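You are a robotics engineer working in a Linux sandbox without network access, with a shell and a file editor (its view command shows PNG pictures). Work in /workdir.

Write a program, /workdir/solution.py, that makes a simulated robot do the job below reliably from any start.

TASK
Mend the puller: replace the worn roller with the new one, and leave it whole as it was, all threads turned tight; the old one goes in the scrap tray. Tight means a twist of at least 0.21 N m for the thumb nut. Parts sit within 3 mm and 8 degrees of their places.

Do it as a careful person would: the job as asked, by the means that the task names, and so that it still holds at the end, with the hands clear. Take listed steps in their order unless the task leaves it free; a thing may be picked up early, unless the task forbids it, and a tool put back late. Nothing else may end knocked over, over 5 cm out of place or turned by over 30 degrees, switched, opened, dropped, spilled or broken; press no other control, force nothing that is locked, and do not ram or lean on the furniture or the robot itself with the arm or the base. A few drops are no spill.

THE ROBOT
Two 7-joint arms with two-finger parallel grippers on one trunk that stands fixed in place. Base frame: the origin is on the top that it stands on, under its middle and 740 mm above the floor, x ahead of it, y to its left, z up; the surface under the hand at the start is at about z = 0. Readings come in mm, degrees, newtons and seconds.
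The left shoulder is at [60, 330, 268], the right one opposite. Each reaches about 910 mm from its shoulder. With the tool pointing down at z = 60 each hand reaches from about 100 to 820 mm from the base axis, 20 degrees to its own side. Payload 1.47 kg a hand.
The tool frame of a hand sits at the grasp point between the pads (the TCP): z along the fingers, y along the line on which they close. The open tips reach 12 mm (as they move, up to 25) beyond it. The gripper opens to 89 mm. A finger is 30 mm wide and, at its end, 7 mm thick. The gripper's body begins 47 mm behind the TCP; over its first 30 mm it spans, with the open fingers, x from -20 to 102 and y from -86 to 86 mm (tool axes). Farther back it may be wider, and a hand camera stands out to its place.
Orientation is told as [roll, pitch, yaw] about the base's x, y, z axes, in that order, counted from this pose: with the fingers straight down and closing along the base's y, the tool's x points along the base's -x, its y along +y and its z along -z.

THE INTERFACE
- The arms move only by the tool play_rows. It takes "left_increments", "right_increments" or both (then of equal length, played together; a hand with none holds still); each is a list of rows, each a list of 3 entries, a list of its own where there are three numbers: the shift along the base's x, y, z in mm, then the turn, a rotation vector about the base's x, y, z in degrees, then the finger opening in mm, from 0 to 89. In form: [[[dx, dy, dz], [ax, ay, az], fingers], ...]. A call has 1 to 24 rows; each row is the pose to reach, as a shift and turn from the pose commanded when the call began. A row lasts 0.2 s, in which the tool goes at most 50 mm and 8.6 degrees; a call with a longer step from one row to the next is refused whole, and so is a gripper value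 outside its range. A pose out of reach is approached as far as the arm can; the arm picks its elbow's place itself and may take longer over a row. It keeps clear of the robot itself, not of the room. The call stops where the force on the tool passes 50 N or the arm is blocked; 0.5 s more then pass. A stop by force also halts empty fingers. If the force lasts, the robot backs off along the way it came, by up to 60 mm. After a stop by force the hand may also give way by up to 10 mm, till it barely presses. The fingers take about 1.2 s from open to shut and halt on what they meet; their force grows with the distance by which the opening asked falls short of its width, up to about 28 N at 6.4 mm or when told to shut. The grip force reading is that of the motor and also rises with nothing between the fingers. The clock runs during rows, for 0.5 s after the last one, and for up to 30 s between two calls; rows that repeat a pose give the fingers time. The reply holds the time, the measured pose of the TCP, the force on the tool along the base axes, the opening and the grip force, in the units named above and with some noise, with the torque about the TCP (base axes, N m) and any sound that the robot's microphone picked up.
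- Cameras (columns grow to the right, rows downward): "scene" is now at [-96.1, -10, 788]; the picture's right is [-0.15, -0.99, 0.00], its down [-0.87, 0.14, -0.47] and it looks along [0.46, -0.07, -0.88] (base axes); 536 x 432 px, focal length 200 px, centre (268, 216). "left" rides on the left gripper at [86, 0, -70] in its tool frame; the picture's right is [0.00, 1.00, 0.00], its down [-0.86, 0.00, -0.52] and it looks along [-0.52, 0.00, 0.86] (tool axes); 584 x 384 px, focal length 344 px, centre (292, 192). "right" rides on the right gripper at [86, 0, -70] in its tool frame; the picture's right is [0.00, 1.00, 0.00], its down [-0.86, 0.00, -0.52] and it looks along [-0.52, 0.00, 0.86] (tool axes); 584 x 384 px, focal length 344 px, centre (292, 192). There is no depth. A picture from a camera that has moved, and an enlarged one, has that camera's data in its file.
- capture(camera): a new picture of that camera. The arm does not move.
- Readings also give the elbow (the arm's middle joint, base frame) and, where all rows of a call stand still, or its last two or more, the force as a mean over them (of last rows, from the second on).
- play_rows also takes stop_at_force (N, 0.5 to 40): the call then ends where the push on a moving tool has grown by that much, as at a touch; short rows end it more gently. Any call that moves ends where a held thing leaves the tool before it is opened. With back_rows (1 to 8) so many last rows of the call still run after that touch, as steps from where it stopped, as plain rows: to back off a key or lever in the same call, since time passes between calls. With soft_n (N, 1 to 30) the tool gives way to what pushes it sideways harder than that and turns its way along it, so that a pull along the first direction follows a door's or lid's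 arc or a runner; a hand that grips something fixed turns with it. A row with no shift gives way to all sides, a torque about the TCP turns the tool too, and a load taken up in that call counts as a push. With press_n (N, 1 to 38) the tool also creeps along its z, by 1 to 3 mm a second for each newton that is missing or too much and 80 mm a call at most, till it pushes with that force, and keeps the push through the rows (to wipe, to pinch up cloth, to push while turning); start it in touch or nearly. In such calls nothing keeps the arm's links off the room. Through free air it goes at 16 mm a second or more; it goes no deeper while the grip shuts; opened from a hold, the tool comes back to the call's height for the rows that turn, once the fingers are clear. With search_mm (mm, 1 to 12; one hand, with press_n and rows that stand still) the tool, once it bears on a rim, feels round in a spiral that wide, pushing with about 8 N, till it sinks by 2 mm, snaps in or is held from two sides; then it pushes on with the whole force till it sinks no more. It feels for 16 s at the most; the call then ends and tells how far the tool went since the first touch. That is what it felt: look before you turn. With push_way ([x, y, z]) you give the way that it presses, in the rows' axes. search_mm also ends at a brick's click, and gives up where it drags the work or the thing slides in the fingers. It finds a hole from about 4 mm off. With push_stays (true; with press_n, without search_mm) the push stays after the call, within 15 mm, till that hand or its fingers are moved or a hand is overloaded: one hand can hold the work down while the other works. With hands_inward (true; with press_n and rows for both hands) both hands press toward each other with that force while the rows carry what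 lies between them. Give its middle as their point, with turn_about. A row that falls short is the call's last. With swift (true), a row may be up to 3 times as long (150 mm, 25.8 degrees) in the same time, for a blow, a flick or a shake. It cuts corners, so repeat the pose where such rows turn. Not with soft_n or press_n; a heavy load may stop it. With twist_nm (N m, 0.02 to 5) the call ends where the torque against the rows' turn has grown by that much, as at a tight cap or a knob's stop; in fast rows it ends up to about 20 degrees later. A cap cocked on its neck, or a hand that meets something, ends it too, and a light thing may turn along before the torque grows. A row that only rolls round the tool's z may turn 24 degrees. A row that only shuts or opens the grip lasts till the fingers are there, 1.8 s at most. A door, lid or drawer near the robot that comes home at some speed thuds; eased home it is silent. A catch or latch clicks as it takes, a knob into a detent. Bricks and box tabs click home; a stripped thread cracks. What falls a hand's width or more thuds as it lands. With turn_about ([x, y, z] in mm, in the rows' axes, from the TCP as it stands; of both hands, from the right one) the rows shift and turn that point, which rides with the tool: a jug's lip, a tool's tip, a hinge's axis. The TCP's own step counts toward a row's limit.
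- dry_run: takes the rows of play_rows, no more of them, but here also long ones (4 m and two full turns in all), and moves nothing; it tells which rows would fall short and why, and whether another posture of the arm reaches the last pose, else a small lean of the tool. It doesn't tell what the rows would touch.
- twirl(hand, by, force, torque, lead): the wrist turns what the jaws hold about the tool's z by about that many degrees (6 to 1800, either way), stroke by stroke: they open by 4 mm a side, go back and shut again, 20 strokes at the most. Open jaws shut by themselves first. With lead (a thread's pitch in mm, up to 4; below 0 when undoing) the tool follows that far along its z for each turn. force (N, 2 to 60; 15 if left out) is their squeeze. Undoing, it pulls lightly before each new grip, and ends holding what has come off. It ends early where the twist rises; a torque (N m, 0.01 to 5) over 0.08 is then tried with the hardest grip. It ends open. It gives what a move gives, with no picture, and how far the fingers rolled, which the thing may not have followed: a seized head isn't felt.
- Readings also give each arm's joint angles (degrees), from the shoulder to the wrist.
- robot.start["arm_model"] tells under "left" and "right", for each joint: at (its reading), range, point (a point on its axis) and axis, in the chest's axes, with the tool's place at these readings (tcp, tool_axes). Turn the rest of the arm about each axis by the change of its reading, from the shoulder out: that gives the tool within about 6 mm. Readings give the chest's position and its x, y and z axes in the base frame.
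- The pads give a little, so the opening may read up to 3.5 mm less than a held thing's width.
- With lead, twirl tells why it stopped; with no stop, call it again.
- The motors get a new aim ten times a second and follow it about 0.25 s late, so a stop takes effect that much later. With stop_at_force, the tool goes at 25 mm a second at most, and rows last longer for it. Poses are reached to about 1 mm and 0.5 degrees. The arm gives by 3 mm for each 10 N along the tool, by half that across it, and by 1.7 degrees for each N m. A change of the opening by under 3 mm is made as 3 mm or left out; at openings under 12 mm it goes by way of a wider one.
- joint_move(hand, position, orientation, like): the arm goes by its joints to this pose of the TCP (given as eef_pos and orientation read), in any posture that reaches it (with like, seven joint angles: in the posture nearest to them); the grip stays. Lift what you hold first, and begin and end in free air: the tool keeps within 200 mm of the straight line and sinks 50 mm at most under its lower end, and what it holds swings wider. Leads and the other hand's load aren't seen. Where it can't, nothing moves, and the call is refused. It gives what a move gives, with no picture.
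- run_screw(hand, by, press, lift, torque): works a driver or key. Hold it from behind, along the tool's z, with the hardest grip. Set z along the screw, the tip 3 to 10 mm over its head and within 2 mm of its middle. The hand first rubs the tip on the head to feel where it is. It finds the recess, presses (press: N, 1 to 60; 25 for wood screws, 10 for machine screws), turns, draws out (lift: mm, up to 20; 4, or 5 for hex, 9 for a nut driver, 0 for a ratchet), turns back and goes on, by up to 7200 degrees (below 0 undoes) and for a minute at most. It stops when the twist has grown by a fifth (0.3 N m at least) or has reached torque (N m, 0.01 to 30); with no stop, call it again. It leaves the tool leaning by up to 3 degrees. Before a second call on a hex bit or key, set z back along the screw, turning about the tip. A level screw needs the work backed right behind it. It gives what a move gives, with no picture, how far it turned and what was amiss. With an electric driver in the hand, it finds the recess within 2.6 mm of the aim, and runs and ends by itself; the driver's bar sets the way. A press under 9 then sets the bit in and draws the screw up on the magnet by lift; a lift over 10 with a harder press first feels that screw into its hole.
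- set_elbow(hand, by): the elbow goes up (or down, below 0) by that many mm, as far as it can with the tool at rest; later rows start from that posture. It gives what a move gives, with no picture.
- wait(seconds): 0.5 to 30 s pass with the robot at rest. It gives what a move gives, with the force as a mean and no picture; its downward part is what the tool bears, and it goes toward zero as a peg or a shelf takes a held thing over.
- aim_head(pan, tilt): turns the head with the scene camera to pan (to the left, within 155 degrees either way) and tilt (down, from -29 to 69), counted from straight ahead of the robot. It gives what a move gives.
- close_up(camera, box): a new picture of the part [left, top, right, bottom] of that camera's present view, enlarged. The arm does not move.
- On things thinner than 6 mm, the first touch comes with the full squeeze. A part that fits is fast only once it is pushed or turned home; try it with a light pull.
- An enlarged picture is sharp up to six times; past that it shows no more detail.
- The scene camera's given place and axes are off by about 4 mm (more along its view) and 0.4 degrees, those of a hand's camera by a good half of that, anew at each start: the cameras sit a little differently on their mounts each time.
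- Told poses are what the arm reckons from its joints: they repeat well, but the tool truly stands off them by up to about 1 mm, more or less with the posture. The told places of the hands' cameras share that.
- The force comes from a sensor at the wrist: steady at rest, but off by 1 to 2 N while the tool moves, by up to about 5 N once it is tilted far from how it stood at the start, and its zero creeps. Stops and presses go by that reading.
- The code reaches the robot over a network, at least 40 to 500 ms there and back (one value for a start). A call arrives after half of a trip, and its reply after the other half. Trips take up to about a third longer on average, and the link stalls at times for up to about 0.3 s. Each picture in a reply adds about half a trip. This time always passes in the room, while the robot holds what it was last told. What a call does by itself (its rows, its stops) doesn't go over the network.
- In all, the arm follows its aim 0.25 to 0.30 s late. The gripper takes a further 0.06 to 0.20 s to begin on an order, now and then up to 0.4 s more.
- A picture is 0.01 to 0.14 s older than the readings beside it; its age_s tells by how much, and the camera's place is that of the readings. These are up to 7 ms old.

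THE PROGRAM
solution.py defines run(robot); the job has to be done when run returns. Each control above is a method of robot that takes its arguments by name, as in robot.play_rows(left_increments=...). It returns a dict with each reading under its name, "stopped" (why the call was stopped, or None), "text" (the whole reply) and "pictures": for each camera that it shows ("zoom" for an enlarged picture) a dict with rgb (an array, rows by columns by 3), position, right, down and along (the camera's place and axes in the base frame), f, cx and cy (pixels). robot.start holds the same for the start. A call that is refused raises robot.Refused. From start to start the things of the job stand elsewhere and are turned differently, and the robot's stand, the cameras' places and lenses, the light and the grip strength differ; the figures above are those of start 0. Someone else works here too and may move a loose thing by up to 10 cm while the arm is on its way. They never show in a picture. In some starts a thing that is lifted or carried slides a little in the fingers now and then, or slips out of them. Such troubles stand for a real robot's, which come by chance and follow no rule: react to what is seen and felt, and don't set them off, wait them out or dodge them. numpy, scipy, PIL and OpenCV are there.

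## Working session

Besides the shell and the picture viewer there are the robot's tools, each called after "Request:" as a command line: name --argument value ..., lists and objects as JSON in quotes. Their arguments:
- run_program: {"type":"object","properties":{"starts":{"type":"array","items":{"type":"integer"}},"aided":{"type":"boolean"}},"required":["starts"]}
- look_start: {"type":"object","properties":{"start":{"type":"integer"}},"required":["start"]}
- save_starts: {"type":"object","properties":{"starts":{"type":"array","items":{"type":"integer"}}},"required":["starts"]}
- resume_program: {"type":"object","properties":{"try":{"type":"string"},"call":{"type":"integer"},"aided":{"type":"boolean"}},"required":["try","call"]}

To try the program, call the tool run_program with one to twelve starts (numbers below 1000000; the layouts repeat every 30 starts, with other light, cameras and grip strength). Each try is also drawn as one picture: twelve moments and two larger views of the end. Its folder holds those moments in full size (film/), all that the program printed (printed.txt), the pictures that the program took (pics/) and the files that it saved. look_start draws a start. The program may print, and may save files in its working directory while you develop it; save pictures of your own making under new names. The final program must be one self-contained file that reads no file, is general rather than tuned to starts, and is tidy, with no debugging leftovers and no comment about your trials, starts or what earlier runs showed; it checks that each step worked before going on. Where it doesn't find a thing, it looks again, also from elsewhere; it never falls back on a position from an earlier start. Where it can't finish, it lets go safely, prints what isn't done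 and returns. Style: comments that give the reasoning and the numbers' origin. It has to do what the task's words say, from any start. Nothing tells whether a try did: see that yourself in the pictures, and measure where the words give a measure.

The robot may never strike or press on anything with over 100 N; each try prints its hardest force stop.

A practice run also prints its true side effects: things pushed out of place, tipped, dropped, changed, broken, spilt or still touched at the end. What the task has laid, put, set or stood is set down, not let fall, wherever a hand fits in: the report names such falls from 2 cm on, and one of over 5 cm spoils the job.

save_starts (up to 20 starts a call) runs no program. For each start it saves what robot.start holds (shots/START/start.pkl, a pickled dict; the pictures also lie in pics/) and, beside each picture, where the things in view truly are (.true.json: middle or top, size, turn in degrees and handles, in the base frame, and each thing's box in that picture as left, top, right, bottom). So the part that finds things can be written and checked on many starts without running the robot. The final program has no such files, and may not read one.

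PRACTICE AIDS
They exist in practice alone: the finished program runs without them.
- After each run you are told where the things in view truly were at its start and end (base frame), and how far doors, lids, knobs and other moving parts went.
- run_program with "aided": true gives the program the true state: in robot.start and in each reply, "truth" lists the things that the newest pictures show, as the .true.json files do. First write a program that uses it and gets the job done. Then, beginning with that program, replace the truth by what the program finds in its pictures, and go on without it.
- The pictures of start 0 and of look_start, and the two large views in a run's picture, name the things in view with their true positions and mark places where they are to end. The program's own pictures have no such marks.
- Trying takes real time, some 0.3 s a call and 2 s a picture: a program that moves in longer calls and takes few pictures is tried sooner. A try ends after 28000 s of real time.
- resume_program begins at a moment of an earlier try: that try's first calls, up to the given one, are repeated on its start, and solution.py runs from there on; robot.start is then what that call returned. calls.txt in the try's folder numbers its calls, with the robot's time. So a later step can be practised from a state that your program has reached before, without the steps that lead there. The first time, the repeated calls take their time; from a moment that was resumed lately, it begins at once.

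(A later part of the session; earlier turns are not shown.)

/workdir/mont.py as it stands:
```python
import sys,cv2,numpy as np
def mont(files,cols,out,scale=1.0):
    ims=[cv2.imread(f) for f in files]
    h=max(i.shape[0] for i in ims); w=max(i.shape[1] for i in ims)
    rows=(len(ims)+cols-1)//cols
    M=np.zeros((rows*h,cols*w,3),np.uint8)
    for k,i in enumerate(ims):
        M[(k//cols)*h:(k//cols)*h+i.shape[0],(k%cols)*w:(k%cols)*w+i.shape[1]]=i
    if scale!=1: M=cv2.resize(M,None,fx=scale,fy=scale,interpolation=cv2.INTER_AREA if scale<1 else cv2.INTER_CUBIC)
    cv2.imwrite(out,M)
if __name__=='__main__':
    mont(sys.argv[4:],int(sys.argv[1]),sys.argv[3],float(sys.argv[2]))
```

View /workdir/view/a.png

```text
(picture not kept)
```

View /workdir/view/b.png

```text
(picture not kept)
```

```bash
cd /workdir; for r in 003 004 005 008 009; do echo $r $(ls runs/${r}_start0/pics | grep png | grep -v ^000); done; python mont.py 4 0.7 view/a.png $(ls runs/008_start0/pics/*.png runs/009_start0/pics/*.png | grep -v /000_ | grep -v scene)
```

```text
003 003_scene.png 004_zoom.png 005_zoom.png 007_left.png 010_left.png 011_zoom.png 013_left.png 014_zoom.png 017_left.png 018_zoom.png 020_left.png 021_zoom.png
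004 007_left.png 013_left.png 016_left.png 017_scene.png 020_left.png 023_left.png 026_left.png
005 029_left.png 031_left.png 033_left.png 034_zoom.png
008 115_left.png 117_left.png 120_left.png 122_left.png 127_left.png 129_left.png 131_left.png 134_left.png 139_left.png 145_left.png 147_left.png 149_left.png 150_zoom.png 152_left.png 153_zoom.png 155_left.png 156_zoom.png
009 158_zoom.png 162_zoom.png 165_zoom.png 168_left.png 173_left.png 177_left.png 181_left.png 187_left.png 193_left.png 196_left.png 200_left.png 208_left.png 210_left.png
```

View /workdir/view/a.png

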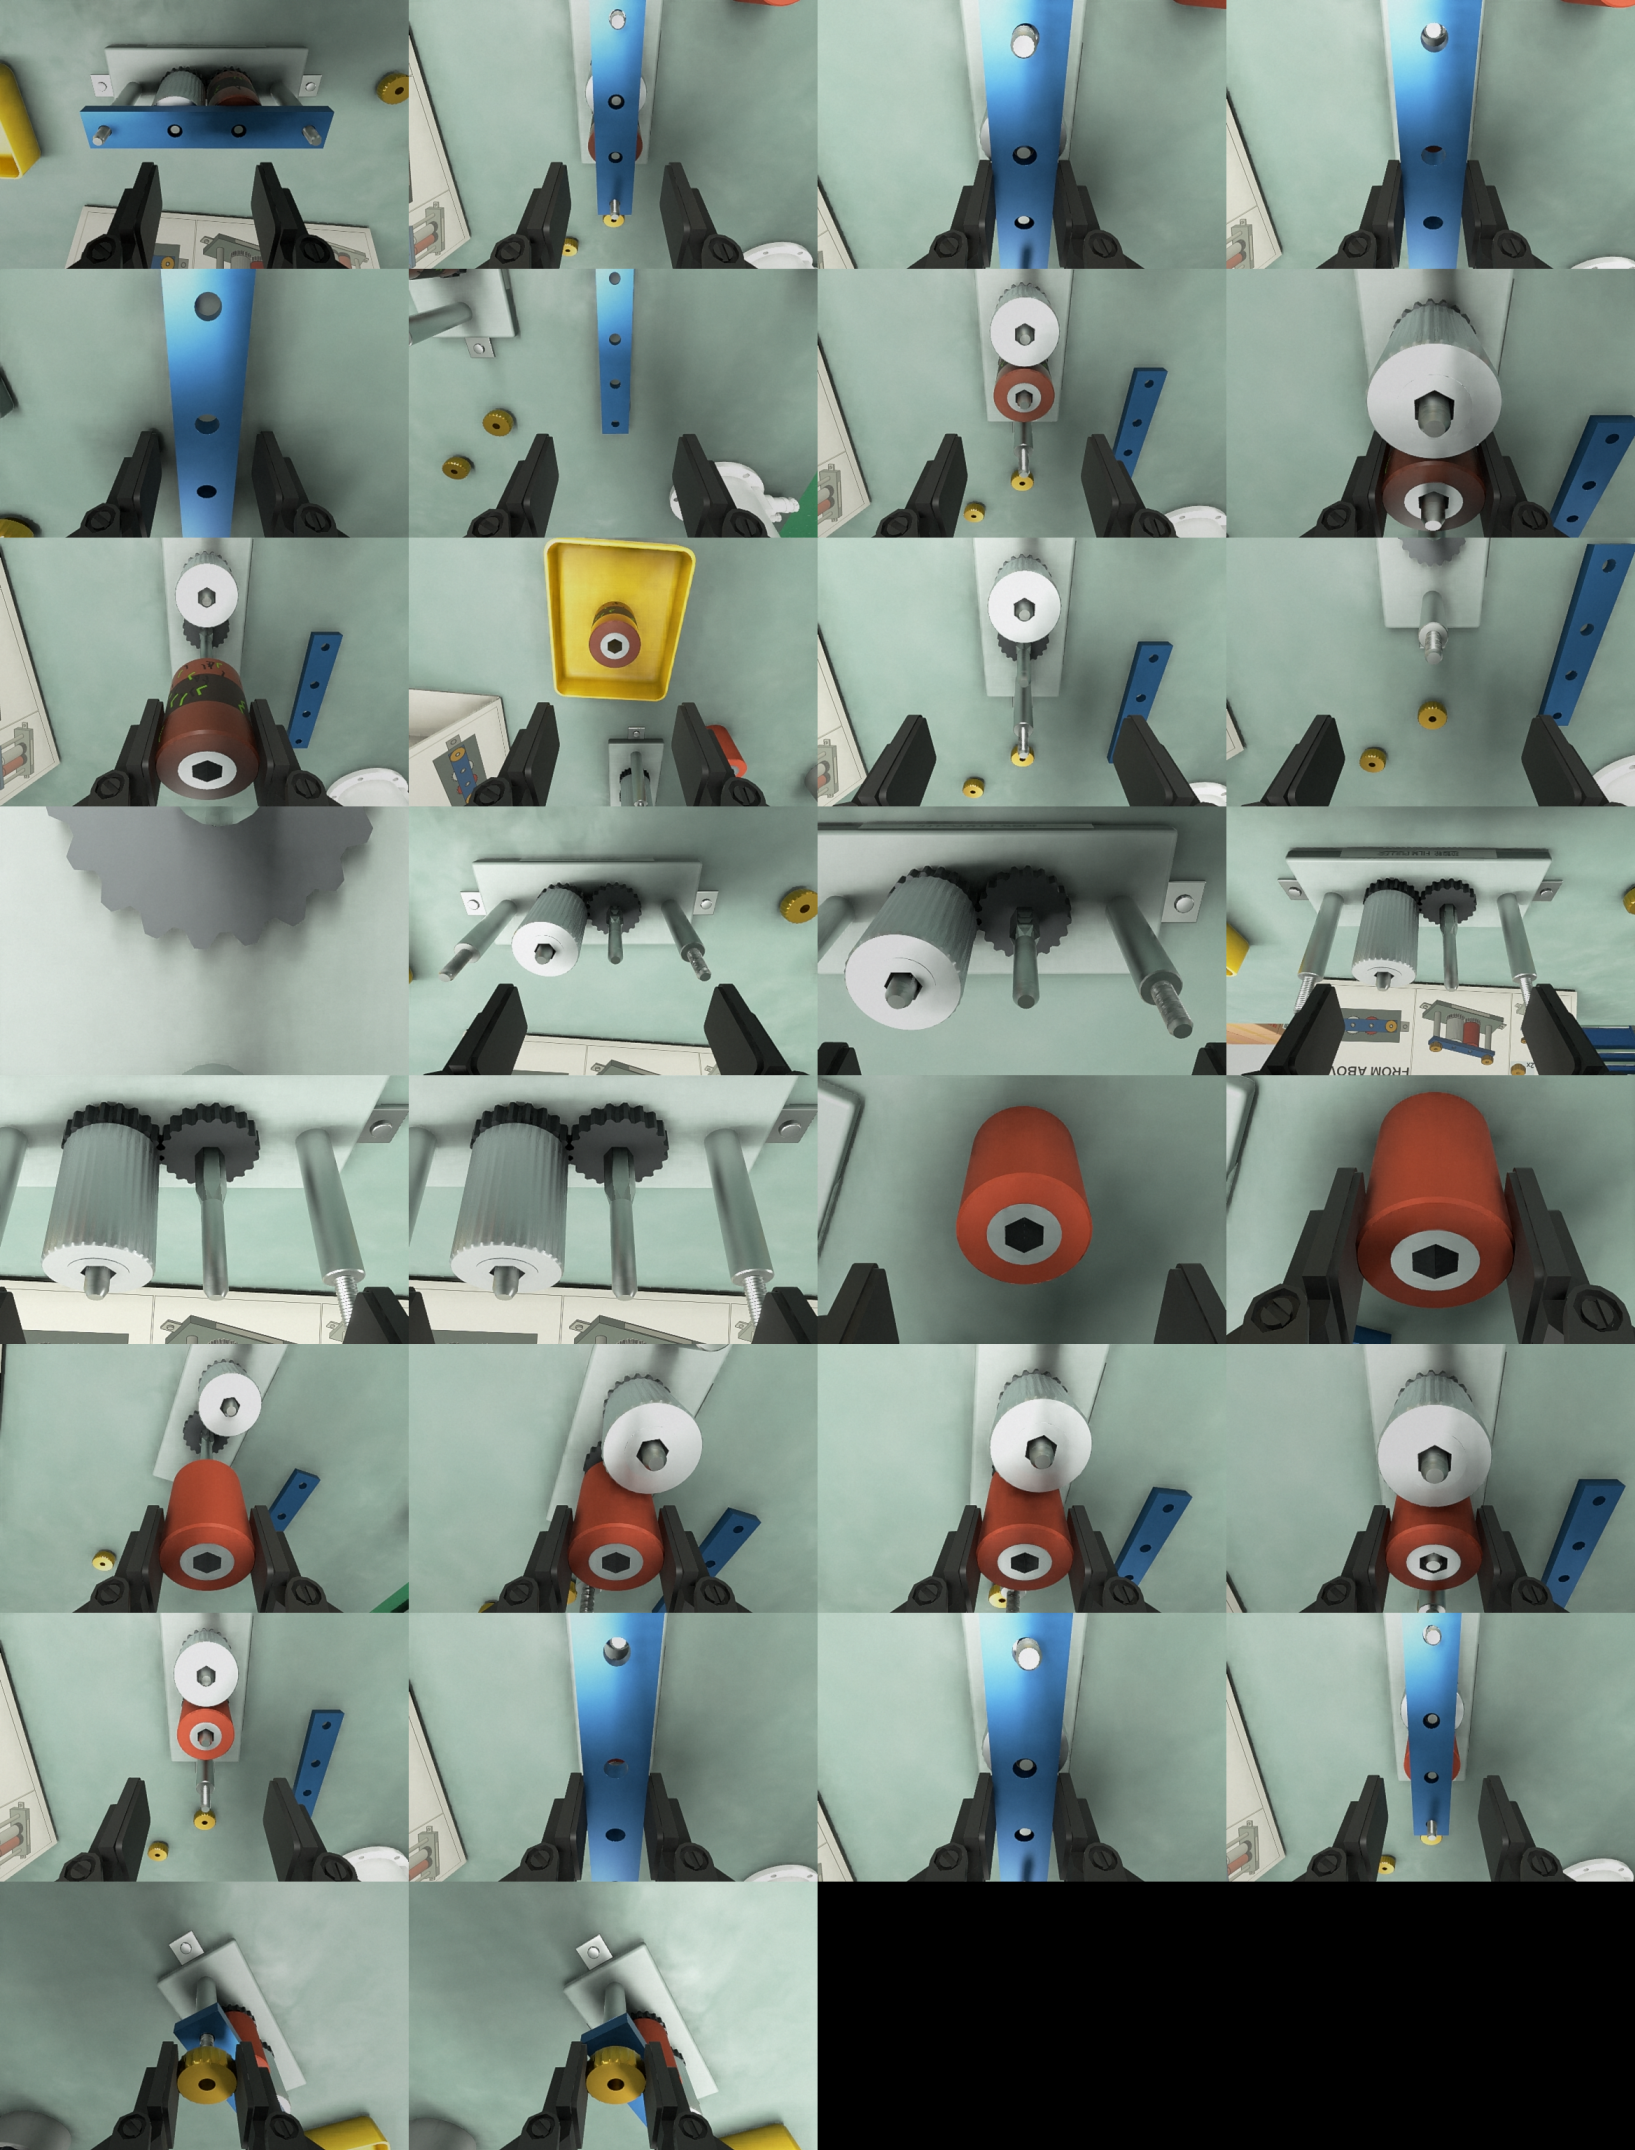

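```bash
mkdir -p /workdir/src /workdir/dev; cd /workdir; cat > dev/io_.py <<'E'
import json,cv2,numpy as np,glob,os,sys
def load(path):
    path=path[:-4] if path.endswith('.png') else path
    d=json.load(open(path+'.json')); d['rgb']=cv2.imread(path+'.png')[:,:,::-1].copy(); return d
def truth(layout):
    th={}
    for c in ('scene','left','right'):
        for t in json.load(open(f'/workdir/shots/{layout%30}/pics/000_{c}.true.json'))['things']:
            if 'centre' in t: th[t['name']]=t
    return th
def grid(ims,cols,out):
    h=max(i.shape[0] for i in ims); w=max(i.shape[1] for i in ims)
    M=np.zeros((-(-len(ims)//cols)*h,cols*w,3),np.uint8)
    for k,i in enumerate(ims): M[k//cols*h:k//cols*h+i.shape[0],k%cols*w:k%cols*w+i.shape[1]]=np.clip(i,0,255)
    cv2.imwrite(out,M[:,:,::-1])
E
cat > dev/m1.py <<'E'
from io_ import *
def ortho(p,c,z,half,step):
    A=np.array([p['right'],p['down'],p['along']]); g=np.arange(-half,half,step)+step/2
    X,Y=np.meshgrid(c[0]+g,c[1]+g); P=np.stack([X,Y,np.full_like(X,z)],-1)-p['position']; Q=P@A.T
    uv=(Q[...,:2]/Q[...,2:]*p['f']+[p['cx']-.5,p['cy']-.5]).astype(np.float32)
    im=cv2.remap(p['rgb'],uv[...,0],uv[...,1],cv2.INTER_CUBIC)
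    return im
R='/workdir/runs/'
L=[('013_start1/pics/037_right',(330,82),110,20),('013_start1/pics/040_right',(330,-62),110,20),('013_start1/pics/037_right',(330,33),94,20),('013_start1/pics/040_right',(330,-13),94,20),
('013_start1/pics/009_zoom',(330,82),110,20),('003_start0/pics/021_zoom',(221,-89),60,25),('003_start0/pics/018_zoom',(221,-89),60,25),('008_start0/pics/115_left',(330,82),94,20)]
grid([ortho(load(R+f),c,z,h,h/200) for f,c,z,h in L],4,'/workdir/view/a.png')
E
python dev/m1.py; python mont.py 3 0.9 view/b.png runs/003_start0/pics/{011_zoom,014_zoom,018_zoom,021_zoom}.png runs/005_start0/pics/{029_left,034_zoom}.png
```

```text
(no output)
```

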